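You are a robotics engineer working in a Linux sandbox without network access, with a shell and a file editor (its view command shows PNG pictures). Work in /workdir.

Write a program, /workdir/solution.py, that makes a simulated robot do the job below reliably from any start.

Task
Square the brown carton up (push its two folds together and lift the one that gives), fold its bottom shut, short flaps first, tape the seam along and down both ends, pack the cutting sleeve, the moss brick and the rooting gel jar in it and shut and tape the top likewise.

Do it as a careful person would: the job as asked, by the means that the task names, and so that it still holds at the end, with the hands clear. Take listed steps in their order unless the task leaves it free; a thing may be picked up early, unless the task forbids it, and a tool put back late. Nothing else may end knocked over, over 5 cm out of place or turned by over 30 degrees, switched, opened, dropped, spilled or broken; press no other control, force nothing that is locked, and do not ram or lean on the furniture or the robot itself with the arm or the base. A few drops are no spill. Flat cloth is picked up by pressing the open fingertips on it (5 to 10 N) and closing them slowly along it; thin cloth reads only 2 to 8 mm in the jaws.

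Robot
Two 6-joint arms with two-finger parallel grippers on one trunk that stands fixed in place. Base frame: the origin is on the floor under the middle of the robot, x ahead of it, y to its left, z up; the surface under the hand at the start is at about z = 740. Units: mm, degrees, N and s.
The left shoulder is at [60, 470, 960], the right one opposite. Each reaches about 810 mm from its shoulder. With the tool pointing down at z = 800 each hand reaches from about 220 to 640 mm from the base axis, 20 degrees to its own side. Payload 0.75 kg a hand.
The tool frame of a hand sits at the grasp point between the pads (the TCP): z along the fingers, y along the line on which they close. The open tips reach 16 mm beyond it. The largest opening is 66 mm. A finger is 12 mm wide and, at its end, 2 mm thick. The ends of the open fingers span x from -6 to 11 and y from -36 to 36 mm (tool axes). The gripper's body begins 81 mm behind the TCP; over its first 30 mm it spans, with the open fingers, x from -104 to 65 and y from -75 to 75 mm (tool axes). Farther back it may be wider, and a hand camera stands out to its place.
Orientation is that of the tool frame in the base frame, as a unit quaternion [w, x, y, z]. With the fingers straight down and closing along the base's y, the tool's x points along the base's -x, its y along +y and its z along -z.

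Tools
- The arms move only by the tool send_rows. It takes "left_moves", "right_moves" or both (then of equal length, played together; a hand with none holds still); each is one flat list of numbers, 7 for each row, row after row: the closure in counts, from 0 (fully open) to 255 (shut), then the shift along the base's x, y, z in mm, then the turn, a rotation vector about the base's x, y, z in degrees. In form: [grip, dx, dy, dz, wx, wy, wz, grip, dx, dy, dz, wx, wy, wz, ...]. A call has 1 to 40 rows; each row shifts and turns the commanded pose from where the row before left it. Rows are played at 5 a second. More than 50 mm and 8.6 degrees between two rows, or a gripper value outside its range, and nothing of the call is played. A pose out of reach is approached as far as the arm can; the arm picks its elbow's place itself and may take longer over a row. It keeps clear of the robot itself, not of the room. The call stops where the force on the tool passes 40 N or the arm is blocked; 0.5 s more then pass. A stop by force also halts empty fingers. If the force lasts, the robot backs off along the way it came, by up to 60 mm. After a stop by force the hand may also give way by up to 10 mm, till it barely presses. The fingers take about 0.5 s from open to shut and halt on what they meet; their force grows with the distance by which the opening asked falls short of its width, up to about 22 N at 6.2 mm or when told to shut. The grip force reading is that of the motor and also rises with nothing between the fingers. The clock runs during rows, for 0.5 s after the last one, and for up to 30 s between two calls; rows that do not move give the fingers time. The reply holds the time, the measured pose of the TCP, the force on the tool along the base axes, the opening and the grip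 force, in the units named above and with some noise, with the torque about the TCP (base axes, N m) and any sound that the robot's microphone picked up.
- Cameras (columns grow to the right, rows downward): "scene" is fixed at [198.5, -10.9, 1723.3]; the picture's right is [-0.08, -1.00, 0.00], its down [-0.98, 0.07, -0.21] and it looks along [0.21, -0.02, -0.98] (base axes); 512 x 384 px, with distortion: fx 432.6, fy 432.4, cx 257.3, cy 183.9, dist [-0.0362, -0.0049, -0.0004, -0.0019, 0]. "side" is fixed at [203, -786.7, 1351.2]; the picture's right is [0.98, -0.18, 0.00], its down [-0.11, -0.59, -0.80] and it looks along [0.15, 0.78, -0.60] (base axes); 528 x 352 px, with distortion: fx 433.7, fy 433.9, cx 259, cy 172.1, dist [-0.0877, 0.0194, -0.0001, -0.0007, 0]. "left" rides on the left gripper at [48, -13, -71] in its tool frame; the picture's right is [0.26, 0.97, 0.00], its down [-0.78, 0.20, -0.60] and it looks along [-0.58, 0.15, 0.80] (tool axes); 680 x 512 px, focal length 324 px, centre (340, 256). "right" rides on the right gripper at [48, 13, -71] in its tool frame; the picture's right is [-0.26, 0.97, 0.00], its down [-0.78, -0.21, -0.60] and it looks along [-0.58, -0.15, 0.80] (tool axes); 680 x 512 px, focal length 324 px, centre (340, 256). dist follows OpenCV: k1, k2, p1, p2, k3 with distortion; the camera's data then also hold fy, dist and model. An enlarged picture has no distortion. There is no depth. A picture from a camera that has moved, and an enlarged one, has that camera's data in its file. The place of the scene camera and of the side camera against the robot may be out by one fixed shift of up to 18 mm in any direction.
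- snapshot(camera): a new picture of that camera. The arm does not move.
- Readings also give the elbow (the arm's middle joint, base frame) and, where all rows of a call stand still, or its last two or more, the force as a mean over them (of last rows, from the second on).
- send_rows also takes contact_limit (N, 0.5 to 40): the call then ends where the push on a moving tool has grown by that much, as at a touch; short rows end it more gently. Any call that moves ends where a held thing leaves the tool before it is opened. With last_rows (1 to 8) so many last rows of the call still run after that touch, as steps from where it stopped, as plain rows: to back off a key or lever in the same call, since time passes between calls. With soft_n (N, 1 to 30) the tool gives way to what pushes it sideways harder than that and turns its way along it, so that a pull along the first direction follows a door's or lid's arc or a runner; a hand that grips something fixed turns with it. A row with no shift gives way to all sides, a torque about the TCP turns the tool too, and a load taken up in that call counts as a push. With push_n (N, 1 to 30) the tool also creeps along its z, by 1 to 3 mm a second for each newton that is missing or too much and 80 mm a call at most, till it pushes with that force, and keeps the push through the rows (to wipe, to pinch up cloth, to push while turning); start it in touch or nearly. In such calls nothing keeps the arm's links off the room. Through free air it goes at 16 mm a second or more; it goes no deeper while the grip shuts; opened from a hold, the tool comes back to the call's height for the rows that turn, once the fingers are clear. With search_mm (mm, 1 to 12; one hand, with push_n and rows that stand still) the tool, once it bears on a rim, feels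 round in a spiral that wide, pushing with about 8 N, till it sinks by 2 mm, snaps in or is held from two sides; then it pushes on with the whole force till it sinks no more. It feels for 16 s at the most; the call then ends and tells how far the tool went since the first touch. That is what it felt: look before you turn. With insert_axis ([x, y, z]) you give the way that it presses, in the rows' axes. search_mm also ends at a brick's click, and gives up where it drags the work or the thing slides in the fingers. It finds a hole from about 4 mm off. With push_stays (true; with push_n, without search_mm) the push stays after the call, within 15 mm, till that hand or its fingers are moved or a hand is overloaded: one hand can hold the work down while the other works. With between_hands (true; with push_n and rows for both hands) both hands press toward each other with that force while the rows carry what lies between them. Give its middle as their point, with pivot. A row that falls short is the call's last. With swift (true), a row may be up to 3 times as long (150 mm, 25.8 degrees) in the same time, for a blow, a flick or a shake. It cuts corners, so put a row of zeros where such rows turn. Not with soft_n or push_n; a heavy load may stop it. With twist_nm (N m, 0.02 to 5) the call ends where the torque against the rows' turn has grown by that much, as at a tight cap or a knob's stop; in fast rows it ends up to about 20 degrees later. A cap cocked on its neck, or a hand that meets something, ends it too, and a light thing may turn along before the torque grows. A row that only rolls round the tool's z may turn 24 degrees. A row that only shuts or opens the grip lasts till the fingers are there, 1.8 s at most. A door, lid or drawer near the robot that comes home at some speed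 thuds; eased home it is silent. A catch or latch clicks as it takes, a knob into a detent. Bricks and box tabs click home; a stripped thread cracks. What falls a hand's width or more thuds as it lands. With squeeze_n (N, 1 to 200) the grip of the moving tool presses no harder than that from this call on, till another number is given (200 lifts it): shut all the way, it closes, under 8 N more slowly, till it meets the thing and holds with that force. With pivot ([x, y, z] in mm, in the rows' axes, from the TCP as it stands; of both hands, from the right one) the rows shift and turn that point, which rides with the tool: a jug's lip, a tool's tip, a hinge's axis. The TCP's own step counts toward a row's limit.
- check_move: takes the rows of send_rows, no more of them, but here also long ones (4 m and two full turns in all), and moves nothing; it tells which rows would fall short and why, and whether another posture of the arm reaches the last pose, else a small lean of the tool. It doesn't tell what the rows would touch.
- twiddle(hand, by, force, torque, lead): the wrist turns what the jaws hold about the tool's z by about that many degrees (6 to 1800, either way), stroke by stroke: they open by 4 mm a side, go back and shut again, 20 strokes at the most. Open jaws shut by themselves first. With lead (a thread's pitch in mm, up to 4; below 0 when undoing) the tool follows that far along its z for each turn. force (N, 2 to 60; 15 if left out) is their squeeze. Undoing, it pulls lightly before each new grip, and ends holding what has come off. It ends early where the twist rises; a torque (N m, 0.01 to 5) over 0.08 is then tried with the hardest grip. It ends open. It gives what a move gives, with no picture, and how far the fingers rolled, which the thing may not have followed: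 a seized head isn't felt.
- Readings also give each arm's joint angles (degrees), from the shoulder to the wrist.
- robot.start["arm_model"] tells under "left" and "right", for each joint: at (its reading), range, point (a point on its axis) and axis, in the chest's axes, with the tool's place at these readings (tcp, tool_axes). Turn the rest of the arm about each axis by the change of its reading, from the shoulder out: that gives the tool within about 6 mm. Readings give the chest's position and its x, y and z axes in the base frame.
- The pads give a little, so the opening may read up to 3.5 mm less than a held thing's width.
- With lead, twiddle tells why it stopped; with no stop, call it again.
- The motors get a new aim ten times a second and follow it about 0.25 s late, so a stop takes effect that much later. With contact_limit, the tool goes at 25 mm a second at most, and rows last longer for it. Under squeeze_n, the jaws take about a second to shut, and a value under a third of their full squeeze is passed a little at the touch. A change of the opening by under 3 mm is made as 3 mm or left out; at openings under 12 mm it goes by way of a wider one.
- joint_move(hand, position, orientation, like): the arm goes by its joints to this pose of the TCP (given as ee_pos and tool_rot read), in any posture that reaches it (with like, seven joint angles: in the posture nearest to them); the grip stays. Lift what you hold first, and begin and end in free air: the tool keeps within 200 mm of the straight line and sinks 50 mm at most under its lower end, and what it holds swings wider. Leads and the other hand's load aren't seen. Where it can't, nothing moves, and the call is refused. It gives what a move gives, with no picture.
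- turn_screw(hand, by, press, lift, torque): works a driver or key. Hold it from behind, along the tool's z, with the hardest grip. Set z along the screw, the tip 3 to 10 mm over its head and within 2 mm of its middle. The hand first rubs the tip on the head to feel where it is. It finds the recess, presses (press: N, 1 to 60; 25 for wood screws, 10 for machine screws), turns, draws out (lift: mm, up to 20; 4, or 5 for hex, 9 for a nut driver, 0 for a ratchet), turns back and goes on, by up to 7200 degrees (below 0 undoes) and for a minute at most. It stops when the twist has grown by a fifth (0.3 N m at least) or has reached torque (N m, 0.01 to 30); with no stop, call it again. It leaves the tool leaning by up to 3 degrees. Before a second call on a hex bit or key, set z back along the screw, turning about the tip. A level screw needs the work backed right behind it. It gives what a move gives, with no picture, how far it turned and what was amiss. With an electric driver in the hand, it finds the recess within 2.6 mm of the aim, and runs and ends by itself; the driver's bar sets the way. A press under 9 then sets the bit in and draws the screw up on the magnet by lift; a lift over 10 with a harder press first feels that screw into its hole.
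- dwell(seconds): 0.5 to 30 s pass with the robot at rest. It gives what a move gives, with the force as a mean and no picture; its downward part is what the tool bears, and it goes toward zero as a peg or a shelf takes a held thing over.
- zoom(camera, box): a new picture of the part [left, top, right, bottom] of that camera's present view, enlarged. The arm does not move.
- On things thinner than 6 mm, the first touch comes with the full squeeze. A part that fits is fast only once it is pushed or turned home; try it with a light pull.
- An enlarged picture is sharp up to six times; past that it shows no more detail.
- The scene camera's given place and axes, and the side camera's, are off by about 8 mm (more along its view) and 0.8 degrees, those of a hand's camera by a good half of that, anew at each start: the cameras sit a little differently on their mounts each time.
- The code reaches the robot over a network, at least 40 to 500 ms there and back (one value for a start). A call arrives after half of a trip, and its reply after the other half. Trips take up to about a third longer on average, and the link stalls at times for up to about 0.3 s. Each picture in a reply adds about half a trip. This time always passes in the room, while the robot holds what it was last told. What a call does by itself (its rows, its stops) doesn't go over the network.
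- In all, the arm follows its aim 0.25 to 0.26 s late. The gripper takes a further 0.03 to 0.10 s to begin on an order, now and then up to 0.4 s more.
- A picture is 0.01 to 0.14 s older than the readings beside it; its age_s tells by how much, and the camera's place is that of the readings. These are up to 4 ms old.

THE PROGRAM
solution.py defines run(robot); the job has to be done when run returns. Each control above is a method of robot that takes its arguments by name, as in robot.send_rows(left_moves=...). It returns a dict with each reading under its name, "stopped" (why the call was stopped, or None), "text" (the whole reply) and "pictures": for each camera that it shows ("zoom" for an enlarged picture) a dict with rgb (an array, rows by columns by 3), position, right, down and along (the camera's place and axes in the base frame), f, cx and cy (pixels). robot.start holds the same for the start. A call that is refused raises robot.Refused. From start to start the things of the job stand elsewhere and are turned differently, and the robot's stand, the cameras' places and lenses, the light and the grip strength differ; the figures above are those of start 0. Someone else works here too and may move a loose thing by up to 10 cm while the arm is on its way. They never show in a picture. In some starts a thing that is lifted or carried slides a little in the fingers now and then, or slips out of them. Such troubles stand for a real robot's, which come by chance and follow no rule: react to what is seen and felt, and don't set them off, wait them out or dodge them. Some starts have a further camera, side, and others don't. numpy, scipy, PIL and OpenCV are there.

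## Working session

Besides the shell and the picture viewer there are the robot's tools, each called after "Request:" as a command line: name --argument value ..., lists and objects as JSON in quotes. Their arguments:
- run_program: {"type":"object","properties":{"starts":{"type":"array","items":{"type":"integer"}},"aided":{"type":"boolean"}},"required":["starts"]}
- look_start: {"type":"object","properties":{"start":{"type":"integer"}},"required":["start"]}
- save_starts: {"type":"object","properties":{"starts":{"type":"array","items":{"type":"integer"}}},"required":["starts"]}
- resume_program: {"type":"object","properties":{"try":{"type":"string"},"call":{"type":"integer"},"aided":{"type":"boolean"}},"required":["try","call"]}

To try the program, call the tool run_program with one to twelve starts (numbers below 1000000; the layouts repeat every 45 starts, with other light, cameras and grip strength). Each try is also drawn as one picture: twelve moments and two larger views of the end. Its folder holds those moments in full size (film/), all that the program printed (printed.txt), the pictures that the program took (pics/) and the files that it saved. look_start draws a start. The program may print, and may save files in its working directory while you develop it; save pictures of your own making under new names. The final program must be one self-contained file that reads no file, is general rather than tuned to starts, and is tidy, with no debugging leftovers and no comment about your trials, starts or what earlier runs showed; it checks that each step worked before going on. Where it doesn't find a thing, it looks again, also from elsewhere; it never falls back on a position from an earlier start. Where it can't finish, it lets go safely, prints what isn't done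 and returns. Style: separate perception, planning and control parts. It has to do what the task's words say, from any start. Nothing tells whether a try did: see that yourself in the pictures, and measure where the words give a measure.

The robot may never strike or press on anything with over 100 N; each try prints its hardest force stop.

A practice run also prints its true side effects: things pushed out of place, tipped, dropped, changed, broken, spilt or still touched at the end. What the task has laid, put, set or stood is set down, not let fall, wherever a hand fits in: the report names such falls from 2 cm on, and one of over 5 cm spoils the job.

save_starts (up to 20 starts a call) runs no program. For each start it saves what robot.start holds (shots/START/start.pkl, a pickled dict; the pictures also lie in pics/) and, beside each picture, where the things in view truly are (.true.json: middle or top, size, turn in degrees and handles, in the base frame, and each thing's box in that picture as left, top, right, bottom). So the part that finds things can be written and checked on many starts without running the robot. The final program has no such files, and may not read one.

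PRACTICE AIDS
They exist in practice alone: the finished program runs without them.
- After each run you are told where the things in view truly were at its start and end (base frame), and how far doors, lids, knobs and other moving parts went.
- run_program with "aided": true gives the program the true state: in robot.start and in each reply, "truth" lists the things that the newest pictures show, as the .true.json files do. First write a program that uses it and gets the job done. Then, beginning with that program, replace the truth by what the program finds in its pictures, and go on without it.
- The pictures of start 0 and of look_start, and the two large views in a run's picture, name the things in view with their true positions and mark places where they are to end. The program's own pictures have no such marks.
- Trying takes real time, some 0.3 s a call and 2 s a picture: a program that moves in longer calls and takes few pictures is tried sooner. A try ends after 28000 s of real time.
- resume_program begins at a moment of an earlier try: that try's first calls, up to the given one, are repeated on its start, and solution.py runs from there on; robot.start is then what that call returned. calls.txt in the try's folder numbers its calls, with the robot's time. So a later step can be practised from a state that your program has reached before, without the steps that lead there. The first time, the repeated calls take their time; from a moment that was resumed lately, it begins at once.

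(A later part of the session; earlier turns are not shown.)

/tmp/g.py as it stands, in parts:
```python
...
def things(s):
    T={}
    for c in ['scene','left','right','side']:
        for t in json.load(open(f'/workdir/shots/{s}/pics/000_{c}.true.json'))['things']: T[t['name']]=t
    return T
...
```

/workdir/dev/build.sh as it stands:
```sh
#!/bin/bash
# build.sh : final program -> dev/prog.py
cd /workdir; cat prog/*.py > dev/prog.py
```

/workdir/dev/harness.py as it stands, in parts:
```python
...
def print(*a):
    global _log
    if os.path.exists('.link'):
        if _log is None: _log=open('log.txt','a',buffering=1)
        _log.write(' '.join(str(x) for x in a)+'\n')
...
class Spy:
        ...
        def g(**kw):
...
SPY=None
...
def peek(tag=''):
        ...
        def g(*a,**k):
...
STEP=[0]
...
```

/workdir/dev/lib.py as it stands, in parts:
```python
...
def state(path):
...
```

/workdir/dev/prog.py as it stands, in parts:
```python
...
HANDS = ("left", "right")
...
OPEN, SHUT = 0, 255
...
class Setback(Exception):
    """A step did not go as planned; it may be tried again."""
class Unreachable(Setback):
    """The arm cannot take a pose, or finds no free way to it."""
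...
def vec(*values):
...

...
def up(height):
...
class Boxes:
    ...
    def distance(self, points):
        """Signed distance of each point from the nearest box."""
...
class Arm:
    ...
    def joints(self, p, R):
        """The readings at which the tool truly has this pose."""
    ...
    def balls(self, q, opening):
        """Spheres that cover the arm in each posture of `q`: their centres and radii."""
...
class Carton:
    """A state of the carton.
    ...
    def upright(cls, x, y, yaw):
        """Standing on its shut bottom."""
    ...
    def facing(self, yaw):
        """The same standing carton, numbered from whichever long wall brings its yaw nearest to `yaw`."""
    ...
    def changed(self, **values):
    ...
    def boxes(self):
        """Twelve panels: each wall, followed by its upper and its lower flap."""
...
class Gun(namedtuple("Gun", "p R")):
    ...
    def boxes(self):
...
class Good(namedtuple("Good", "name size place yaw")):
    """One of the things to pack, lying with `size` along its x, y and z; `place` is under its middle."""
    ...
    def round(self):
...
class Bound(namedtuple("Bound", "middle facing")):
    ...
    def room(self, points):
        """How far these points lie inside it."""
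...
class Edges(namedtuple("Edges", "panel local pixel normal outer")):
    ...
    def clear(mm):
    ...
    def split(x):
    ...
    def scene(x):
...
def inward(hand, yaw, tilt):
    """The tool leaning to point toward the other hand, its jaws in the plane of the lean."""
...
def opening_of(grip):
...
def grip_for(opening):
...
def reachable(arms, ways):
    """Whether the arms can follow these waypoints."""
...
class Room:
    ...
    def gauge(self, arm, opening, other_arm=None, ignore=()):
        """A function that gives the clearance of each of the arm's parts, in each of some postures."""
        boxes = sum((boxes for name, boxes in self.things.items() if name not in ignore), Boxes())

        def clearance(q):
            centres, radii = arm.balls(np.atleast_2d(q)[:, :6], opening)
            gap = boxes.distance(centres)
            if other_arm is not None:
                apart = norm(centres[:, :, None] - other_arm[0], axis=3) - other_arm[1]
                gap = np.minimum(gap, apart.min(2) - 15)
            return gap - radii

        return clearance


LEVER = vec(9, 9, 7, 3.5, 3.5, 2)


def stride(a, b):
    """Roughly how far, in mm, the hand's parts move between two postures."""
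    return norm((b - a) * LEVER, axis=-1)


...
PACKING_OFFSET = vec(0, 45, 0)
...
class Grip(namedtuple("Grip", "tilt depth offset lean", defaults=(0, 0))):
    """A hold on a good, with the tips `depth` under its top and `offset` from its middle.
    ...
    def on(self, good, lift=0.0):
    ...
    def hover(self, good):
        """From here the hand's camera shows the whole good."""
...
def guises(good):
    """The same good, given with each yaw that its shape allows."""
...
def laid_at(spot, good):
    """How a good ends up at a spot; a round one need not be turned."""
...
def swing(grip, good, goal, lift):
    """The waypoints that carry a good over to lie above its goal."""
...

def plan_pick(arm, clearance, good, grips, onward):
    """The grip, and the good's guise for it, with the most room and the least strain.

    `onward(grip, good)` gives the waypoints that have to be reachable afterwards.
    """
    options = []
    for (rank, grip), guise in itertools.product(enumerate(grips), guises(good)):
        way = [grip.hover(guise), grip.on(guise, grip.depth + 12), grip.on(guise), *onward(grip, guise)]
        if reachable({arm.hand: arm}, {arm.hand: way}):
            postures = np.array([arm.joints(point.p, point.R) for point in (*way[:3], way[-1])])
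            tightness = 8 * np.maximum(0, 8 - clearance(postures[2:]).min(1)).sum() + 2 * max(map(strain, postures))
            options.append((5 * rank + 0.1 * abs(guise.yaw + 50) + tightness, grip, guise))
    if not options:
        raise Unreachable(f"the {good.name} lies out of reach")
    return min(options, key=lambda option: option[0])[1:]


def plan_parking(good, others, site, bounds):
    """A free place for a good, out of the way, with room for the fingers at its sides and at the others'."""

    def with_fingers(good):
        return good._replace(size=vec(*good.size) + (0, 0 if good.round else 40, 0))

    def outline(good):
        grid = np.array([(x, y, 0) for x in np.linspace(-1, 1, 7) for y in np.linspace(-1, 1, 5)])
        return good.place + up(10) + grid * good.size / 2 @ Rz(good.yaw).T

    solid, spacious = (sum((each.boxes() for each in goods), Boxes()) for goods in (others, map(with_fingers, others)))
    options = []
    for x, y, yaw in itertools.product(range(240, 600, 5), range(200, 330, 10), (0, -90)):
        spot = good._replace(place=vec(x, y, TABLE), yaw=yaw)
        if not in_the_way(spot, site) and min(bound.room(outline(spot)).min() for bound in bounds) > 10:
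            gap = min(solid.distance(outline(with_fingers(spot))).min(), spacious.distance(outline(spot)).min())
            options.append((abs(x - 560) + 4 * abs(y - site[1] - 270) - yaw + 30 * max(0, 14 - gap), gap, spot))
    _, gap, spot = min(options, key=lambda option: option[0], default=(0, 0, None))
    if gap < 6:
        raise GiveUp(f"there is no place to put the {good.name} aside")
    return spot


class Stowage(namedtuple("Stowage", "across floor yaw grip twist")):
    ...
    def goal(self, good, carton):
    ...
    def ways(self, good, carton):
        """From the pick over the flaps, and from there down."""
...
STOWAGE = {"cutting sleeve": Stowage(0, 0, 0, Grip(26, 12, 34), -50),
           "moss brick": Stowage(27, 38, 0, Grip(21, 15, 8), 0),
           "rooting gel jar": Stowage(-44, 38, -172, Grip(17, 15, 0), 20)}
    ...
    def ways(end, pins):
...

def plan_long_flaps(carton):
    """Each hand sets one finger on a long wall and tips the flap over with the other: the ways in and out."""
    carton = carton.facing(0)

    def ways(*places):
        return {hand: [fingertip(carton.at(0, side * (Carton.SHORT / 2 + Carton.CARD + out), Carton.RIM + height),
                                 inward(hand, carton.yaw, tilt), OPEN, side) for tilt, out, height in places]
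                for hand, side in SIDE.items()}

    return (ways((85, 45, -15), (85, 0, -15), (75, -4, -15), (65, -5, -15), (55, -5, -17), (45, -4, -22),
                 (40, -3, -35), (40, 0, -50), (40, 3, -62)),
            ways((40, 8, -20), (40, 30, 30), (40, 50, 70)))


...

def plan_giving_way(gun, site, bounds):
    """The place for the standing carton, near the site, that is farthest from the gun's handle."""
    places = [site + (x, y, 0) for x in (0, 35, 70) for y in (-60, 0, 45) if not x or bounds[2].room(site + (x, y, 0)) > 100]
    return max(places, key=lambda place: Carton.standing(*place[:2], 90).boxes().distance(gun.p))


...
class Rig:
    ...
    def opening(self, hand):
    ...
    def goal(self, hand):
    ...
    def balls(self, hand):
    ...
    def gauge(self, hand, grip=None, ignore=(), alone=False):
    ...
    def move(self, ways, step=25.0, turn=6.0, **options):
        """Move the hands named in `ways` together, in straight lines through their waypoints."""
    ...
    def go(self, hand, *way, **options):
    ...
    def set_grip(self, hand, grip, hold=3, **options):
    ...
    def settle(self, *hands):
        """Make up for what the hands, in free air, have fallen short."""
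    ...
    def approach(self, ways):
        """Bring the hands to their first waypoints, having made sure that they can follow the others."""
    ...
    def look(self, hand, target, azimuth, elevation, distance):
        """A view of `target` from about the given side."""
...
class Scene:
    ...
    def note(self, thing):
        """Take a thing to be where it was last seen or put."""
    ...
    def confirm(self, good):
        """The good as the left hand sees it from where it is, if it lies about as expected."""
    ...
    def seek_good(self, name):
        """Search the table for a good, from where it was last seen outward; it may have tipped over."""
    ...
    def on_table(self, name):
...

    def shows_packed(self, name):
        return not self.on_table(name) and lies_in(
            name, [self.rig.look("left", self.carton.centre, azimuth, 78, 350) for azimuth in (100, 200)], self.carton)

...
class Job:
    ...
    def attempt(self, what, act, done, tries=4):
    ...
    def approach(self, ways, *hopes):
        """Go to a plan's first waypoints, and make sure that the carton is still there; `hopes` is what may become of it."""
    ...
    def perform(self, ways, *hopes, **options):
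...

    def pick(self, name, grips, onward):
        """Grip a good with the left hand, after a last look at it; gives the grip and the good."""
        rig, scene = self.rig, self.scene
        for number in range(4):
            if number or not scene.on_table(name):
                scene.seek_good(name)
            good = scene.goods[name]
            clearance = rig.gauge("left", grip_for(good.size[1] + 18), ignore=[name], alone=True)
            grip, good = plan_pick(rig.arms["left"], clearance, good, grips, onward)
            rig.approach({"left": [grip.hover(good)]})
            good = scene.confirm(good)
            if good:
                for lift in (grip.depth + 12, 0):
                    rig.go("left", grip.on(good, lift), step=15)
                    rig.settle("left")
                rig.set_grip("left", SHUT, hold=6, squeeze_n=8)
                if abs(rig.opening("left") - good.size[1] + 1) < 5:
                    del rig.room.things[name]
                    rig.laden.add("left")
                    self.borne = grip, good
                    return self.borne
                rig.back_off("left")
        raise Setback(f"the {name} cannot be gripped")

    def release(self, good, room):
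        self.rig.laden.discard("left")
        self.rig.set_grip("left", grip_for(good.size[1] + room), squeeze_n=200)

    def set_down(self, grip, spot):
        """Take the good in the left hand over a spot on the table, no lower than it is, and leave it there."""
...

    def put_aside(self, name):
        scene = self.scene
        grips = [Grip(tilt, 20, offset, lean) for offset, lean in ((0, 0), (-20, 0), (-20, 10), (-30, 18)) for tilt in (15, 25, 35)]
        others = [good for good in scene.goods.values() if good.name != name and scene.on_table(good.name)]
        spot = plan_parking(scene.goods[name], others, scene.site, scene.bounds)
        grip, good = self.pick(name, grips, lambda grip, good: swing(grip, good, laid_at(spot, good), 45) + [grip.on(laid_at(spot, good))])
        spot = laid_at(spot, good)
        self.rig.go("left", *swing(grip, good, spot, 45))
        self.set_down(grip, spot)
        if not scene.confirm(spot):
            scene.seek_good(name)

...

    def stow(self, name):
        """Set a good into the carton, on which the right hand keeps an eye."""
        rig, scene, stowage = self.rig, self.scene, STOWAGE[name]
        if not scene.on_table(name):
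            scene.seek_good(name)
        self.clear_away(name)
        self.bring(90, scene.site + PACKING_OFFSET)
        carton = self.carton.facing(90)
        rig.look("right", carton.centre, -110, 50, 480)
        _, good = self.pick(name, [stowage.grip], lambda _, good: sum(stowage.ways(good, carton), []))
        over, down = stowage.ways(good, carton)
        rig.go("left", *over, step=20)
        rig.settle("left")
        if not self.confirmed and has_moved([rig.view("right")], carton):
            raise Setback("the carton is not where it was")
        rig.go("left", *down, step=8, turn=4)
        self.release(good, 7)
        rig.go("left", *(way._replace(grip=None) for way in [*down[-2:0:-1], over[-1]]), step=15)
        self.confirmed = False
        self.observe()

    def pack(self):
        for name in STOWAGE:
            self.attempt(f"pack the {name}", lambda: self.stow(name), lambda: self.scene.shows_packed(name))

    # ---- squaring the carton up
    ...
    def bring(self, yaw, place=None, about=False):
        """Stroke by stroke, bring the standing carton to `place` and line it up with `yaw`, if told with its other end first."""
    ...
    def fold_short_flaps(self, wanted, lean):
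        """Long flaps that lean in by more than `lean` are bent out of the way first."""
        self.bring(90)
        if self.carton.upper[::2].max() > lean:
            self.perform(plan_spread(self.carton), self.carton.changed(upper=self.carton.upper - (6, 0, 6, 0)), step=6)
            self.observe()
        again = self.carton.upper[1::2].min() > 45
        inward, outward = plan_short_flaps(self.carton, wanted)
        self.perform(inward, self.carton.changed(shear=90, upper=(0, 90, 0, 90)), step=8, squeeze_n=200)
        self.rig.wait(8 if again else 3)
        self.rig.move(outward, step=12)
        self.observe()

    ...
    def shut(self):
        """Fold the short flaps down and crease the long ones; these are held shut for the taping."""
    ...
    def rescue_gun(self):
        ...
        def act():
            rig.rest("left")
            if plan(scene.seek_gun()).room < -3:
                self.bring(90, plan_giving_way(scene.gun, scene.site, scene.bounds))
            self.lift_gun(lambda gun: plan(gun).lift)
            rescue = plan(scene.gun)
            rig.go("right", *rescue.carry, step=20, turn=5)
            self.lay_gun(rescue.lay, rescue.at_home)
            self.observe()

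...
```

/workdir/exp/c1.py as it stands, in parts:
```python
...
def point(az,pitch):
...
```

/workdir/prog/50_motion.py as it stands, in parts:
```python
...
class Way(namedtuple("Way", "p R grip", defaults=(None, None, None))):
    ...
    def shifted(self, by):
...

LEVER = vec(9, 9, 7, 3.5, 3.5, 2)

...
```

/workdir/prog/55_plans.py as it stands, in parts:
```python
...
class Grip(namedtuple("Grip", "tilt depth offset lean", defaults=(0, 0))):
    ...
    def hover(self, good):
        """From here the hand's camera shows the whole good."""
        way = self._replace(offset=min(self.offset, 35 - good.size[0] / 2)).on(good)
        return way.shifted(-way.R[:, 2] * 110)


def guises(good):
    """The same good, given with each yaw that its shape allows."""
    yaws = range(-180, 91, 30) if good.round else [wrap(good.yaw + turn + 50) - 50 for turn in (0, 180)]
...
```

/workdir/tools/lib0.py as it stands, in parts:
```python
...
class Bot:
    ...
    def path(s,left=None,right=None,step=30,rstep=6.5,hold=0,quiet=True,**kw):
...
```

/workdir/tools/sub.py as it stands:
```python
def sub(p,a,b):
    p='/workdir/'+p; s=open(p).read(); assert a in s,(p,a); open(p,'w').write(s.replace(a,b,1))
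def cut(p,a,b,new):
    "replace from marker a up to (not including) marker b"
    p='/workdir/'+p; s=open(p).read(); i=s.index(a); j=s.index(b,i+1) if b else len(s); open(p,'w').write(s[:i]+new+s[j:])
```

View /workdir/runs/111_start22/film.png

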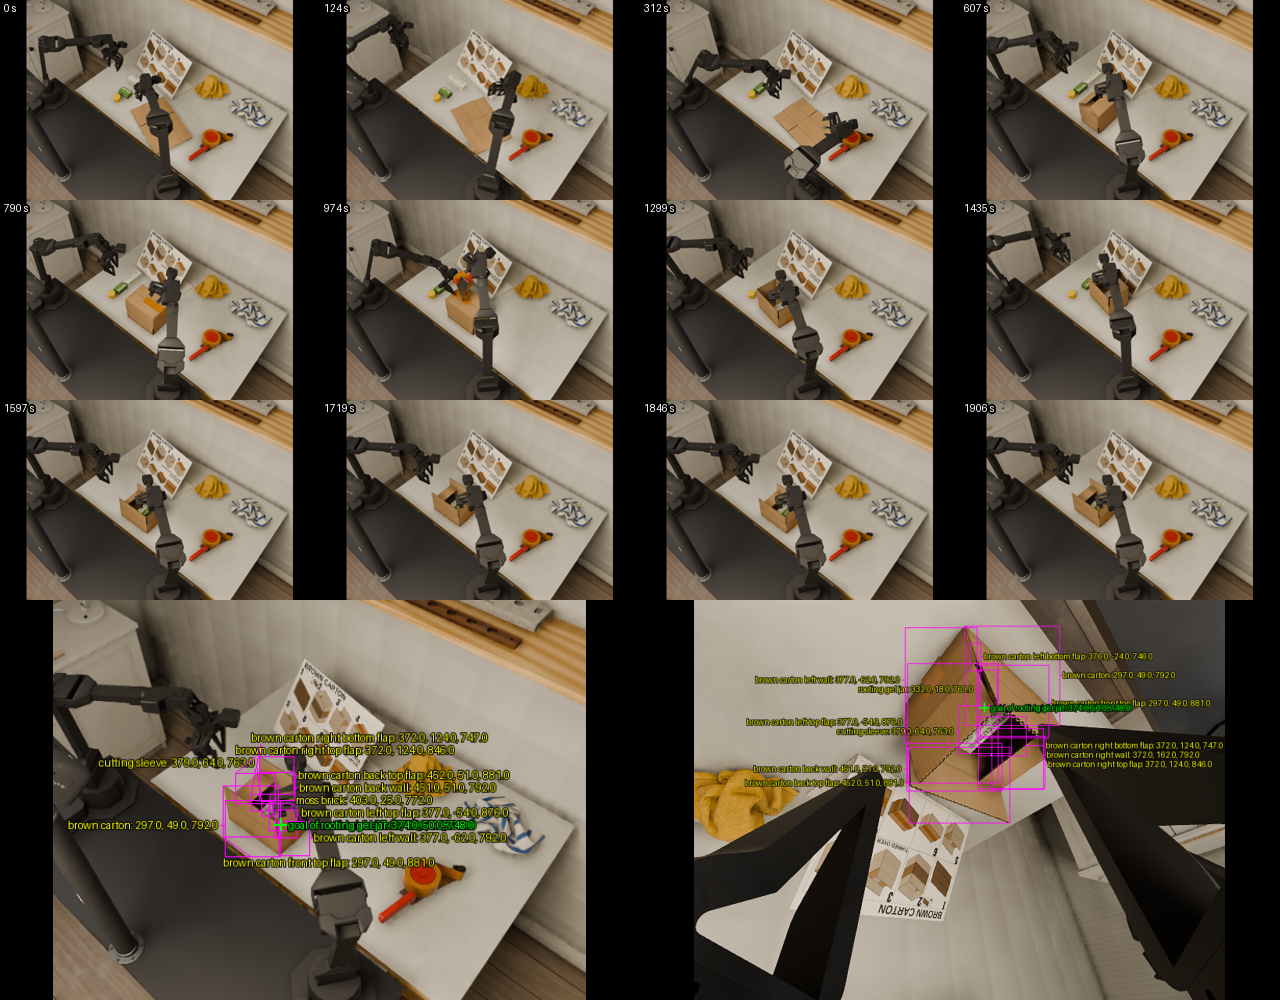

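```bash
cd /workdir && sed -n '/pack the goods/,/fold the top/p' runs/111_start12/log.txt | cut -c1-170 | head -16; sed -n '/pack the goods/,/fold the top/p' runs/111_start18/log.txt | cut -c1-170 | head -24; sed -n '/pack the goods/,/fold the top/p' runs/111_start16/log.txt | cut -c1-170 | grep jar
cat > dev/t_pick.py <<'E'
from lib import *
import prog
for d in sorted(glob.glob('/workdir/runs/111_start*')+glob.glob('/workdir/runs/107_start*')):
    run=d.split('/')[-1]; out=[]
    if not os.path.exists(d+'/st_05.pkl'): continue
    job=state(run+'/st_05.pkl'); rig,scene=job.rig,job.scene; arm=rig.arms['left']
    carton=scene.note(Carton.upright(*(scene.site+PACKING_OFFSET)[:2],90))
    for name,st in STOWAGE.items():
        good=scene.goods[name]; op=grip_for(good.size[1]+18)
        try: grip,g=plan_pick(arm,rig.gauge('left',op,ignore=[name],alone=True),good,[st.grip],lambda _,g:sum(st.ways(g,carton),[]))[:2]
        except Setback as e: out.append('FAIL'); continue
        w=grip.on(g); q=arm.joints(w.p,w.R); T=list(rig.room.things)
        c={k:rig.gauge('left',op,ignore=[t for t in T if t!=k],alone=True)(q).min() for k in T if k not in(name,'gun','trunk')}
        out.append(f"{name.split()[-1]}{good.place[:2].round().astype(int)}y{g.yaw:.0f} "+','.join(f'{k.split()[-1]}{v:.0f}' for k,v in c.items() if v<15))
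        del rig.room.things[name]
    print(run,' | '.join(out))
E
cd dev && python t_pick.py
```

```text
## pack the goods call 493 t 1058 robot t 1131.7
[493] > stow cutting sleeve
[493] > turn 90
[506] EST 0 [372.   26.5 793.4  89.8  90.1] [-0.1 -0.1  1.3 -0.6] 0.79
[513] sleeve [536. 267. 740.] 0.0 0.73 err [ 0.6 -1.6] 1.2 z 759.0 tilt 0
[520] STOPPED stopped in row 6 (left hand): the held thing left the tool; the commanded pose is now the measured one
Trying to pack the cutting sleeve: stopped in row 6 (left hand): the held thing left the tool; the commanded pose is now the measured one.
[520] > recover
[529] EST 0 [371.8  27.1 794.1  89.9  90. ] [-0.1  0.2  1.5 -0.9] 0.8
[532] OFF left q [ 56.  35.  36.   2. 102.  86.] goal [56. 33. 42.  4. 98. 86.]
[535] > stow cutting sleeve
[539] sleeve [534. 267. 740.] 0.0 0.79 err [-2.4 -1.6] 0.2 z 759.0 tilt 0
[539] sleeve [534. 268. 740.] 0.0 0.67 err [-2.4 -0.6] 0.2 z 759.0 tilt 0
[544] sleeve [534. 268. 740.] 0.0 0.69 err [-2.4 -0.6] 0.2 z 759.0 tilt 0
[561] EST 0 [372.   26.6 793.1  89.8  90.2] [ 0.6 -0.7  1.  -0.3] 0.78
[565] > stow moss brick
## pack the goods call 532 t 1164 robot t 1289.3
[532] > stow cutting sleeve
[532] > turn 90
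[545] EST 0 [384.9  28.1 793.1  89.9  90.4] [ 0.6 -0.9  1.4  1. ] 0.85
[552] sleeve [565. 246. 740.] -1.5 0.59 err [-6.8 -2.4] -0.0 z 759.0 tilt 0
[567] sleeve [571.5 163.5 740. ] 177.0 0.56 err [-4.6  1.1] 0.5 z 759.0 tilt 0
[567] sleeve [570.5 163.5 740. ] 177.0 0.47 err [-5.6  1.1] 0.5 z 759.0 tilt 0
Trying to pack the cutting sleeve: the left hand does not get to where it is sent.
[572] > recover
[581] EST 0 [372.2  26.  793.1  91.9  90.3] [ 1.3 -0.   1.8  0.4] 0.72
[581] > stow cutting sleeve
[581] > put_aside cutting sleeve
[586] sleeve [570.5 161.  740. ] 177.0 0.67 err [-5.6 -1.4] 0.5 z 759.0 tilt 0
[602] sleeve [566.5 247.  740. ] -1.0 0.58 err [-5.3 -2.4] 0.5 z 759.0 tilt 0
[609] sleeve [564.5 248.  740. ] -0.5 0.61 err [-7.3 -1.4] 1.0 z 759.0 tilt 0
[628] EST 0 [373.6  24.3 793.2  92.1  90.5] [ 1.  -1.4  1.2  1.4] 0.75 ERR [-0.9 -4.5  1.2 -0.4  0. ] [ 0.7 -1.4  0.1  0.8]
[632] > stow moss brick
[639] brick [439.5 250.  740. ] 0.0 0.67 err [-1.3 -2.5] 0.5 z 756.0 tilt 0
[657] EST 0 [373.9  23.8 793.5  92.3  90.6] [ 1.  -0.4  1.7  0.5] 0.73 ERR [-1.7 -4.   1.5 -0.2  0. ] [ 0.7 -0.4  0.6 -0.1]
[661] > stow rooting gel jar
[665] jar [354. 246. 740.] 0.0 0.64 err [-3.8 -2.3] 87.5 z 760.0 tilt 0
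[684] EST 0 [374.1  24.9 794.9  92.3  90.5] [ 1.4 -0.7  1.7  0.9] 0.68
## fold the top shut call 688 t 1400 robot t 1594.4
[568] > stow rooting gel jar
[575] jar [405.5 192.  740. ] 0.0 0.04 err [  67.3 -138.5] -84.6 z 760.0 tilt 0
[579] jar [335. 329. 740.] 0.0 0.8 err [-3.2 -1.5] -84.6 z 760.0 tilt 0
[579] jar [335.  328.5 740. ] 89.5 0.33 err [-3.2 -2. ] 4.9 z 760.0 tilt 0
[583] jar [334.5 329.  740. ] 0.0 0.74 err [-3.7 -1.5] -84.6 z 760.0 tilt 0
107_start45 sleeve[496 247]y0  | brick[368 246]y-180  | jar[285 250]y-120 
107_start46 sleeve[560 248]y-0  | brick[428 270]y-180  | jar[345 250]y-120 
107_start47 sleeve[556 249]y0  | brick[427 250]y-180  | jar[345 252]y-120 
107_start48 sleeve[502 249]y-0  | brick[378 248]y-180  | jar[300 243]y-120 
107_start50 sleeve[560 250]y0  | brick[431 248]y-181  | jar[354 248]y-120 
107_start53 sleeve[560 252]y0  | brick[430 250]y-180  | jar[345 250]y-90 
107_start71 sleeve[462 248]y-0  | brick[340 248]y-180  | jar[257 249]y-120 
111_start11 sleeve[562 249]y0  | brick[436 250]y-180  | jar[356 248]y-90 
111_start12 sleeve[534 267]y0  | brick[410 248]y-180  | jar[316 218]y-120 carton15
111_start14 sleeve[560 251]y0  | brick[432 248]y-180  | jar[352 248]y-120 
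111_start15 sleeve[483 251]y0  | brick[354 247]y-182  | jar[272 248]y-120 
111_start16 sleeve[558 251]y0  | brick[430 252]y-180  | jar[345 250]y-120 
111_start17 sleeve[538 249]y1  | brick[410 250]y-180  | jar[328 246]y-120 
111_start18 sleeve[566 245]y-2  | brick[435 250]y-180  | jar[352 246]y-90 
111_start19 sleeve[560 280]y0  | brick[432 250]y-180  | jar[352 250]y-120 
111_start20 sleeve[539 250]y0  | brick[404 240]y-180  | jar[320 250]y-120 
111_start22 sleeve[565 250]y0  | brick[442 250]y-180  | jar[362 250]y-90 
111_start23 sleeve[566 259]y0  | brick[434 250]y-180  | jar[350 246]y-90 
111_start9 sleeve[548 282]y-88  | brick[463 250]y-90 jar13 | jar[376 264]y-90 
```

```bash
cd /workdir && cp -r prog old/prog_111 && PYTHONPATH=tools python - <<'E'
from sub import *
J='prog/70_job.py'; P='prog/55_plans.py'; M='prog/50_motion.py'
sub(M,'''        return clearance


LEVER''','''        return clearance

    def obstacle(self, arm, way, ignore):
        """The name of the thing that the arm would run into at a waypoint, if any."""
        centres, radii = arm.balls(arm.joints(way.p, way.R)[None], opening_of(way.grip))
        gap, name = min(((boxes.distance(centres) - radii).min(), name) for name, boxes in self.things.items() if name not in ignore)
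        return name if gap < -3 else None


LEVER''')
cut(P,'def plan_pick(','def plan_parking(','''def plan_pick(arm, room, good, grips, onward):
    """The grip with the most room and the least strain, the good's guise for it, and what is in its way.

    `onward(grip, good)` gives the waypoints that have to be reachable afterwards.
    """
    clearance, options = room.gauge(arm, good.size[1] + 18, ignore=[good.name]), []
    for (rank, grip), guise in itertools.product(enumerate(grips), guises(good)):
        way = [grip.hover(guise), grip.on(guise, grip.depth + 12), grip.on(guise), *onward(grip, guise)]
        if reachable({arm.hand: arm}, {arm.hand: way}):
            postures = np.array([arm.joints(point.p, point.R) for point in (*way[:3], way[-1])])
            tightness = 8 * np.maximum(0, 8 - clearance(postures[2:]).min(1)).sum() + 2 * max(map(strain, postures))
            options.append((5 * rank + 0.1 * abs(guise.yaw + 50) + tightness, grip, guise))
    if not options:
        raise Unreachable(f"the {good.name} lies out of reach")
    _, grip, guise = min(options, key=lambda option: option[0])
    return grip, guise, room.obstacle(arm, grip.on(guise), [good.name, "table"])


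''')
sub(P,'''def plan_giving_way(gun, site, bounds):
    """The place for the standing carton, near the site, that is farthest from the gun's handle."""''','''def plan_giving_way(point, site, bounds):
    """The place for the standing carton, near the site, that is farthest from `point`."""''')
sub(P,".boxes().distance(gun.p))",".boxes().distance(point))")
sub(J,"plan_giving_way(scene.gun, ","plan_giving_way(scene.gun.p, ")
sub(J,'''    def shows_packed(self, name):''','''    def goods_in_the_way(self):
        """The goods that lie where the carton is to be worked on; any that was lost is sought first."""
        for name in self.goods:
            if not self.on_table(name):
                self.seek_good(name)
        return [name for name, good in self.goods.items() if in_the_way(good, self.site)]

    def shows_packed(self, name):''')
cut(J,'    def pick(self, name','    def release(','''    def pick(self, grip, good):
        """Grip a good with the left hand, after a last look at it; gives the good as it was seen."""
        rig, scene = self.rig, self.scene
        rig.approach({"left": [grip.hover(good)]})
        seen = scene.confirm(good)
        del rig.room.things[good.name]
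        if not seen:
            scene.seek_good(good.name)
            raise Setback(f"the {good.name} is not where it was")
        for lift in (grip.depth + 12, 0):
            rig.go("left", grip.on(seen, lift), step=15)
            rig.settle("left")
        rig.set_grip("left", SHUT, hold=6, squeeze_n=8)
        if abs(rig.opening("left") - seen.size[1] + 1) > 5:
            raise Setback(f"the {good.name} is not between the fingers")
        rig.laden.add("left")
        self.borne = grip, seen
        return seen

''')
cut(J,'    def put_aside(self','    def stow(','''    def put_aside(self, name, freed=False):
        """Park a good; the carton or a neighbour that is in the hand's way goes first."""
        rig, scene = self.rig, self.scene
        grips = [Grip(tilt, 20, offset, lean) for offset, lean in ((0, 0), (-20, 0), (-20, 10), (-30, 18)) for tilt in (15, 25, 35)]
        spot = plan_parking(scene.goods[name], [good for good in scene.goods.values() if good.name != name], scene.site, scene.bounds)

        def onward(grip, good):
            return plan_carry(grip, good, laid_at(spot, good), self.carton) + [grip.on(laid_at(spot, good))]

        grip, good, obstacle = plan_pick(rig.arms["left"], rig.room, scene.goods[name], grips, onward)
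        if not freed and obstacle in scene.goods:
            self.put_aside(obstacle, True)
            return self.put_aside(name, True)
        if not freed and obstacle == "carton" and not self.carton.lying:
            self.bring(90, plan_giving_way(good.place, scene.site, scene.bounds))
            return self.put_aside(name, True)
        good = self.pick(grip, good)
        spot = laid_at(spot, good)
        rig.go("left", *plan_carry(grip, good, spot, self.carton))
        self.set_down(grip, spot)
        if not scene.confirm(spot):
            scene.seek_good(name)

    def make_room(self):
        in_the_way = self.scene.goods_in_the_way
        self.attempt("put the goods aside", lambda: self.put_aside(in_the_way()[0]), lambda: not in_the_way(), 10)

''')
cut(J,'    def stow(','        over, down = stowage','''    def stow(self, name):
        """Set a good into the carton, on which the right hand keeps an eye; one that lies badly is parked anew."""
        rig, scene, stowage = self.rig, self.scene, STOWAGE[name]
        self.make_room()
        self.bring(90, scene.site + PACKING_OFFSET)
        carton = self.carton.facing(90)
        try:
            grip, good, obstacle = plan_pick(rig.arms["left"], rig.room, scene.goods[name], [stowage.grip],
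                                             lambda _, good: sum(stowage.ways(good, carton), []))
        except Unreachable:
            obstacle = True
        if obstacle:
            return self.put_aside(name)
        rig.look("right", carton.centre, -110, 50, 480)
        good = self.pick(grip, good)
''')
sub(J,'''lambda: self.scene.shows_packed(name))
''','''lambda: self.scene.shows_packed(name), 8)
            del self.scene.goods[name]
''')
sub(P,'''def plan_pick(''','''def plan_carry(grip, good, goal, carton):
    """Low over the table, or else over the carton."""
    line = np.linspace(good.place, goal.place, 12) + up(60)
    gaps = carton.boxes().distance(line)
    return swing(grip, good, goal, 45 if carton.lying or gaps.min() > min(110, gaps[0] - 5, gaps[-1] - 5) else 200)


def plan_pick(''')
sub(J,'''        self.perform(inward, self.carton.changed(shear=90, upper=(0, 90, 0, 90)), step=8, squeeze_n=200)
''','''        self.approach(inward, self.carton.changed(shear=90, upper=(0, 90, 0, 90)))
        for hands in plan_folding_order(self.carton):
            self.rig.move({hand: inward[hand][1:] for hand in hands}, step=8, squeeze_n=200)
''')
sub(P,'''def plan_long_flaps(''','''def plan_folding_order(carton):
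    """Both short flaps at once, so that the pushes balance; else the hand at the one more bent first, to hold the carton."""
    left, right = carton.facing(90).upper[1::2]
    return [HANDS] if abs(left - right) < 15 else [(hand,) for hand in HANDS[::1 if left > right else -1]]


def plan_long_flaps(''')
E
dev/build.sh; cat > dev/t_pick.py <<'E'
from lib import *
import prog
for d in sorted(glob.glob('/workdir/runs/111_start*')+glob.glob('/workdir/runs/107_start*')+glob.glob('/workdir/runs/099_start*')):
    run=d.split('/')[-1]; out=[]
    job=state(run+'/st_00.pkl'); rig,scene=job.rig,job.scene; arm=rig.arms['left']
    for name in scene.goods_in_the_way():
        grips = [Grip(tilt, 20, offset, lean) for offset, lean in ((0, 0), (-20, 0), (-20, 10), (-30, 18)) for tilt in (15, 25, 35)]
        spot = plan_parking(scene.goods[name], [good for good in scene.goods.values() if good.name != name], scene.site, scene.bounds)
        grip,g,ob=plan_pick(arm,rig.room,scene.goods[name],grips,lambda grip,good:plan_carry(grip, good, laid_at(spot, good), job.carton) + [grip.on(laid_at(spot, good))])
        w=grip.on(g); q=arm.joints(w.p,w.R); T=list(rig.room.things)
        c={k:rig.gauge('left',w.grip,ignore=[t for t in T if t!=k],alone=True)(q).min() for k in T if k not in(name,'gun','table')}
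        out.append(f"{name.split()[-1]} {ob or ''} "+','.join(f'{k.split()[-1]}{v:.0f}' for k,v in c.items() if v<8))
        scene.note(laid_at(spot,g))
    print(run,' | '.join(out))
E
cd dev && python t_pick.py
```

```text
099_start13 sleeve   | brick   | jar  
099_start21 sleeve   | brick   | jar  
099_start26 sleeve   | brick   | jar  
099_start39 sleeve   | brick   | jar  
099_start4 sleeve   | brick  jar8 | jar  
099_start41 sleeve   | brick  jar7 | jar  
099_start7 sleeve   | brick   | jar  
099_start8 sleeve   | brick  jar-2 | jar  
107_start45 sleeve   | brick  jar4 | jar  
107_start46 sleeve   | brick   | jar  
107_start47 sleeve   | brick   | jar  
107_start48 sleeve   | brick  jar5 | jar  
107_start50 sleeve   | brick   | jar  
107_start51 sleeve   | brick   | jar  
107_start53 sleeve   | brick  jar-2 | jar  
107_start71 sleeve   | brick   | jar  
111_start11 sleeve   | brick rooting gel jar jar-3 | jar  
111_start12 sleeve   | brick  
111_start14 sleeve   | brick   | jar  
111_start15 sleeve   | brick   | jar  
111_start16 sleeve   | brick   | jar  
111_start17 sleeve   | brick   | jar  
111_start18 sleeve   | brick  jar3 | jar  
111_start19 sleeve   | brick   | jar  
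111_start20 sleeve   | brick   | jar  
111_start22 sleeve   | brick  jar5 | jar  
111_start23 sleeve   | brick   | jar  
111_start9 brick  
```

```bash
cd /workdir && sed -i 's/return name if gap < -3 else None/return name if gap < -5 else None/' prog/50_motion.py && cat > exp/x.py <<'E'
def experiment(job):
    if 'jar' in ' '.join(job.scene.goods) and STEP[0]==0 and SPY.n<700: job.pack()
    else: job.scene.goods.clear()
    peek('packed'); job.shut(); peek('shut'); print('## END')
E
./go.sh -s runs/111_start22/st_c520.pkl -s runs/111_start22/st_c713.pkl -s runs/111_start18/st_05.pkl exp/x.py
```

```text
runs/111_start22/st_c520.pkl: resume at call 520
runs/111_start22/st_c713.pkl: resume at call 713
runs/111_start18/st_05.pkl: resume at call 532
```

Request:
resume_program --try "111_start22" --call 520 --aided true

```text
start 22: the program ran to its end; ended at 1713 s after 229 calls; force stops 1, the hardest at 48 N; side effects: none; picture: runs/112_start22/film.png
truly, at the start (base frame, mm): brown carton middle [434.0, -70.0, 742.0], turned -112.0 degrees; cutting sleeve middle [557.0, 200.0, 759.0], turned -90.0 degrees; brown carton inside top [392.0, -53.0, 818.0], turned -112.0 degrees; moss brick middle [435.0, 199.0, 756.0], turned -86.0 degrees; rooting gel jar middle [363.0, 205.0, 760.0], turned -90.0 degrees; brown carton front bottom flap middle [351.0, -37.0, 742.0], turned to 0.0 degrees (shut 90.0, open 0.0); brown carton left bottom flap middle [368.0, -6.0, 748.0], turned to 0.0 degrees (shut 90.0, open 0.0); brown carton back bottom flap middle [296.0, -176.0, 751.0], turned to 0.0 degrees (shut 90.0, open 0.0); brown carton left wall middle [447.0, -37.0, 748.0], turned to 2.0 degrees (shut 90.0, open 0.0); brown carton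 back wall middle [378.0, -209.0, 751.0], turned to 178.0 degrees (shut 90.0, open 0.0); brown carton left top flap middle [526.0, -69.0, 748.0], turned to 0.0 degrees (shut 90.0, open 0.0); brown carton front top flap middle [516.0, -103.0, 742.0], turned to 0.0 degrees (shut 90.0, open 0.0); brown carton back top flap middle [461.0, -242.0, 751.0], turned to 0.0 degrees (shut 90.0, open 0.0); carton leaflet middle [742.0, 112.0, 873.0], turned -102.0 degrees
truly, at the end (base frame, mm): brown carton middle [381.0, 64.0, 792.0], turned -2.0 degrees; cutting sleeve middle [376.0, -16.0, 763.0], turned -93.0 degrees; brown carton inside top [378.0, -13.0, 748.0], turned -2.0 degrees; moss brick middle [376.0, -40.0, 798.0], turned 88.0 degrees; rooting gel jar middle [378.0, 32.0, 802.0], turned 94.0 degrees; brown carton front top flap middle [380.0, 33.0, 866.0], turned to 53.5 degrees (shut 90.0, open 0.0); brown carton back top flap middle [375.0, -59.0, 866.0], turned to 53.5 degrees (shut 90.0, open 0.0); brown carton left top flap middle [304.0, -11.0, 836.0], turned to 94.8 degrees (shut 90.0, open 0.0); brown carton back wall middle [374.0, -90.0, 792.0], turned to 89.8 degrees (shut 90.0, open 0.0); brown carton left wall middle [266.0, -9.0, 792.0], turned to 90.2 degrees (shut 90.0, open 0.0); brown carton right top flap middle [451.0, -15.0, 836.0], turned to 94.3 degrees (shut 90.0, open 0.0); brown carton left bottom flap middle [304.0, -11.0, 747.0], turned to 91.6 degrees (shut 90.0, open 0.0); brown carton front bottom flap middle [379.0, 26.0, 742.0], turned to 90.4 degrees (shut 90.0, open 0.0); brown carton back bottom flap middle [376.0, -52.0, 742.0], turned to 90.4 degrees (shut 90.0, open 0.0)
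truly, parts that move: brown carton front bottom flap turns from 90 (shut) to 0 (open) degrees: 0 at the start, 0 to 90.7 on the way, 90.4 at the end; brown carton left bottom flap turns from 90 (shut) to 0 (open) degrees: 0 at the start, 0 to 163 on the way, 91.6 at the end; brown carton back bottom flap turns from 90 (shut) to 0 (open) degrees: 0 at the start, 0 to 90.7 on the way, 90.4 at the end; brown carton left wall turns from 90 (shut) to 0 (open) degrees: 2 at the start, 2 to 135 on the way, 90.2 at the end; brown carton back wall turns from 90 (shut) to 0 (open) degrees: 178 at the start, 45 to 178 on the way, 89.8 at the end; brown carton left top flap turns from 90 (shut) to 0 (open) degrees: 0 at the start, 0 to 162 on the way, 94.8 at the end; brown carton front top flap turns from 90 (shut) to 0 (open) degrees: 0 at the start, -1.2 to 90.7 on the way, 53.5 at the end; brown carton back top flap turns from 90 (shut) to 0 (open) degrees: 0 at the start, -1.1 to 90.7 on the way, 53.5 at the end
```

```bash
cd /workdir; cut -c1-190 runs/112_start22/log.txt | grep -v "EST" | head -50
```

```text
[524] > stow moss brick
[530] brick [442. 252. 740.] 0.0 0.68 err [1.4 1.6] -1.1 z 756.0 tilt 0
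Trying to pack the moss brick: the moss brick is not between the fingers.
[536] > recover
[549] > stow moss brick
[553] brick [505. 191. 740.] 177.0 0.79 err [-0.7  1.5] 0.9 z 756.0 tilt 0
[553] brick [499.5 192.  740. ] -0.5 0.56 err [-6.2  2.5] 3.4 z 756.0 tilt 0
[553] > put_aside moss brick
[558] brick [505.5 189.5 740. ] 177.0 0.78 err [-0.2 -0. ] 0.9 z 756.0 tilt 0
[560] STOPPED stopped in row 2 (left hand): the force on the tool passed its limit at 48 N (the readings are from after the stop); the commanded pose is now the measured one
Trying to put the goods aside: stopped in row 2 (left hand): the force on the tool passed its limit at 48 N (the readings are from after the stop); the commanded pose is now the measured one
[560] > recover
[573] brick [505.5 190.5 740. ] 176.0 0.81 err [-0.2  1. ] -0.1 z 756.0 tilt 0
[573] brick [504.  187.5 740. ] 176.0 0.57 err [-1.7 -2. ] -0.1 z 756.0 tilt 0
[573] > put_aside moss brick
[573] > turn 90
[586] > put_aside moss brick True
[591] brick [506.5 189.5 740. ] 176.0 0.83 err [ 0.8 -0. ] -0.1 z 756.0 tilt 0
[609] brick [566. 251. 740.] 1.5 0.57 err [5.4 0.4] 1.4 z 756.0 tilt 0
[609] > turn 90
[629] brick [561.5 251.  740. ] 0.0 0.83 err [0.9 0.4] -0.1 z 756.0 tilt 0
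[653] > stow rooting gel jar
[660] jar [363. 252. 740.] 0.0 0.72 err [1.4 0.7] 88.9 z 760.0 tilt 0
[682] packed | TRUE babof=90 batf=-1 carton[294, 31, 792] y90 t90 sleeve[374, 29, 763] y-1 t1 fbof=90 ftf=1 lbof=94 ltf=1 brick[398, 30, 798] y-179 t1 rbof=94 rtf=1 jar[327, 29, 802] y-174 t
[682] > fold_flaps 87.0
[682] > fold_short_flaps 87.0 2
[682] > turn 90
[709] > turn 0
[722] > turn 0
[749] shut | TRUE babof=90 batf=54 carton[381, 64, 792] y-2 t90 sleeve[376, -16, 763] y-93 t0 fbof=90 ftf=54 lbof=92 ltf=95 brick[376, -40, 798] y88 t0 rtf=94 jar[378, 32, 802] y94 t0
## END
```

```bash
cd /workdir && grep EST runs/112_start22/log.txt | head -3 | cut -c1-120; awk '$1>=553 && $1<=562' runs/112_start22/calls.txt | tr '\n' ';'; ls runs/112_start22/film runs/112_start22/pics | tr '\n' ' ' | cut -c1-900; cat > dev/t_y.py <<'E'
from lib import *
job=state('112_start22/st_c545.pkl'); rig,scene=job.rig,job.scene; arm=rig.arms['left']
name='moss brick'; scene.goods.pop('cutting sleeve',0); scene.note(scene.goods[name]._replace(place=vec(505,191,740),yaw=177))
grips = [Grip(tilt, 20, offset, lean) for offset, lean in ((0, 0), (-20, 0), (-20, 10), (-30, 18)) for tilt in (15, 25, 35)]
spot = plan_parking(scene.goods[name], [good for good in scene.goods.values() if good.name != name], scene.site, scene.bounds)
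grip,g,ob=plan_pick(arm,rig.room,scene.goods[name],grips,lambda grip,good:plan_carry(grip, good, laid_at(spot, good), job.carton) + [grip.on(laid_at(spot, good))])
print(grip,g.yaw,ob,spot.place,job.carton.state)
for w in (grip.hover(g),grip.on(g,32),grip.on(g)):
    q=arm.joints(w.p,w.R); T=list(rig.room.things)
    c={k:rig.gauge('left',w.grip,ignore=[t for t in T if t!=k],alone=True)(q)[0] for k in T if k not in(name,'gun','table')}
    print(w.p,q,{k:(v.min().round(),v.argmin()) for k,v in c.items() if v.min()<40})
print(scene.bounds)
E
cd dev; python t_y.py
```

```text
[545] EST 0 [368.6  29.4 792.7  90.5  89.7] [ 0.6 -0.4  0.6 -0.6] 0.76
[569] EST 0 [389.1  28.8 792.9  81.9  89.7] [-0.7  0.4 -0.1 -0.1] 0.77
[586] EST 0 [372.2 -74.3 791.6  89.8  89.6] [-1.3  1.   1.   1.1] 0.8
553 1291.3 s snapshot;554 1296.3 s send_rows;555 1297.1 s send_rows;556 1297.9 s send_rows;557 1298.7 s send_rows;558 1298.8 s snapshot;559 1300.8 s send_rows;560 1302.0 s send_rows;561 1303.4 s send_rows;562 1305.9 s send_rows;runs/112_start22/film: 00_0s.png 01_60s.png 02_124s.png 03_230s.png 04_365s.png 05_596s.png 06_887s.png 07_1101s.png 08_1278s.png 09_1514s.png 10_1623s.png 11_1713s.png  runs/112_start22/pics: 576_scene.json 576_scene.png 578_left.json 578_left.png 580_left.json 580_left.png 582_right.json 582_right.png 586_left.json 586_left.png 598_left.json 598_left.png 600_right.json 600_right.png 601_scene.json 601_scene.png 603_left.json 603_left.png 605_left.json 605_left.png 607_left.json 607_left.png 609_left.json 609_left.png 614_left.json 614_left.png 622_left.json 622_left.png 624_right.json 624_right.png 625_scene.json 625_scene.png 627_left.json 627_left.png 629_left.json 629_left.png 635_left.json 635_left.png 636_right.json 636_right.png 639_left.json 639_left.png 641_right.json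 641_right.png 642_scene.json 642_scene.png 647_left.json 647_left.png 665_left.json 665_left.png 671_left.json 
Grip(tilt=15, depth=20, offset=0, lean=0) -3.0 None [560. 250. 740.] [368.6  29.4 792.7  90.5   0.   -0.   89.7   0.6  -0.4   0.6  -0.6  90.   93.8  90.   98.8]
[464.9 193.1 873.7] [ 39.5  25.5  92.2 -15.4  50.5  42.8] {'carton': (np.float64(-5.0), np.int64(6))}
[500.9 191.2 799.5] [ 37.   37.7  86.7 -15.9  43.5  41.8] {'carton': (np.float64(-3.0), np.int64(16))}
[500.9 191.2 767.5] [ 37.   41.4  87.1 -16.9  39.5  43.1] {'carton': (np.float64(-4.0), np.int64(16))}
[Bound(middle=array([232.,  80., 740.]), facing=180), Bound(middle=array([448., 486., 740.]), facing=90), Bound(middle=array([652., 132., 740.]), facing=-12)]
```

```bash
cd /workdir && PYTHONPATH=tools python - <<'E'
from sub import *
J='prog/70_job.py'; P='prog/55_plans.py'; M='prog/50_motion.py'
cut(M,'    def obstacle(','LEVER = vec','''    def obstacle(self, arm, ways, ignore):
        """The name of the thing that the arm would run into at some waypoints, if any; slim fingers may pass close by a good."""
        centres, radii = arm.balls(np.array([arm.joints(way.p, way.R) for way in ways]), opening_of(ways[0].grip))
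        gap, name = min(((boxes.distance(centres) - radii).min() + 11 * (name in Good.SIZES), name)
                        for name, boxes in self.things.items() if name not in ignore)
        return name if gap < 6 else None


''')
sub(P,'''        way = [grip.hover(guise), grip.on(guise, grip.depth + 12), grip.on(guise), *onward(grip, guise)]
''','''        way = grip.descent(guise) + onward(grip, guise)
''')
sub(P,"room.obstacle(arm, grip.on(guise), [good.name","room.obstacle(arm, grip.descent(guise), [good.name")
sub(P,'''        return way.shifted(-way.R[:, 2] * 110)
''','''        return way.shifted(-way.R[:, 2] * 110)

    def descent(self, good):
        return [self.hover(good), self.on(good, self.depth + 12), self.on(good)]
''')
sub(J,'''        for lift in (grip.depth + 12, 0):
            rig.go("left", grip.on(seen, lift), step=15)
''','''        for way in grip.descent(seen)[1:]:
            rig.go("left", way, step=15)
''')
E
dev/build.sh; cat > dev/t_pick.py <<'E'
from lib import *
for d in sorted(glob.glob('/workdir/runs/111_start*')+glob.glob('/workdir/runs/107_start*')+glob.glob('/workdir/runs/099_start*')):
    run=d.split('/')[-1]; out=[]
    job=state(run+'/st_00.pkl'); rig,scene=job.rig,job.scene; arm=rig.arms['left']
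    for name in scene.goods_in_the_way():
        grips = [Grip(tilt, 20, offset, lean) for offset, lean in ((0, 0), (-20, 0), (-20, 10), (-30, 18)) for tilt in (15, 25, 35)]
        spot = plan_parking(scene.goods[name], [good for good in scene.goods.values() if good.name != name], scene.site, scene.bounds)
        grip,g,ob=plan_pick(arm,rig.room,scene.goods[name],grips,lambda grip,good:plan_carry(grip, good, laid_at(spot, good), job.carton) + [grip.on(laid_at(spot, good))])
        if ob: out.append(f"aside {name.split()[-1]} {ob}")
        scene.note(laid_at(spot,g))
    carton=scene.note(Carton.upright(*(scene.site+PACKING_OFFSET)[:2],90))
    for name,st in STOWAGE.items():
        grip,g,ob=plan_pick(arm,rig.room,scene.goods[name],[st.grip],lambda _,g:sum(st.ways(g,carton),[]))
        if ob: out.append(f"stow {name.split()[-1]} {g.place} {ob}")
        del rig.room.things[name]
    if out: print(run,' | '.join(out))
E
cd dev && python t_pick.py
```

```text
(no output)
```

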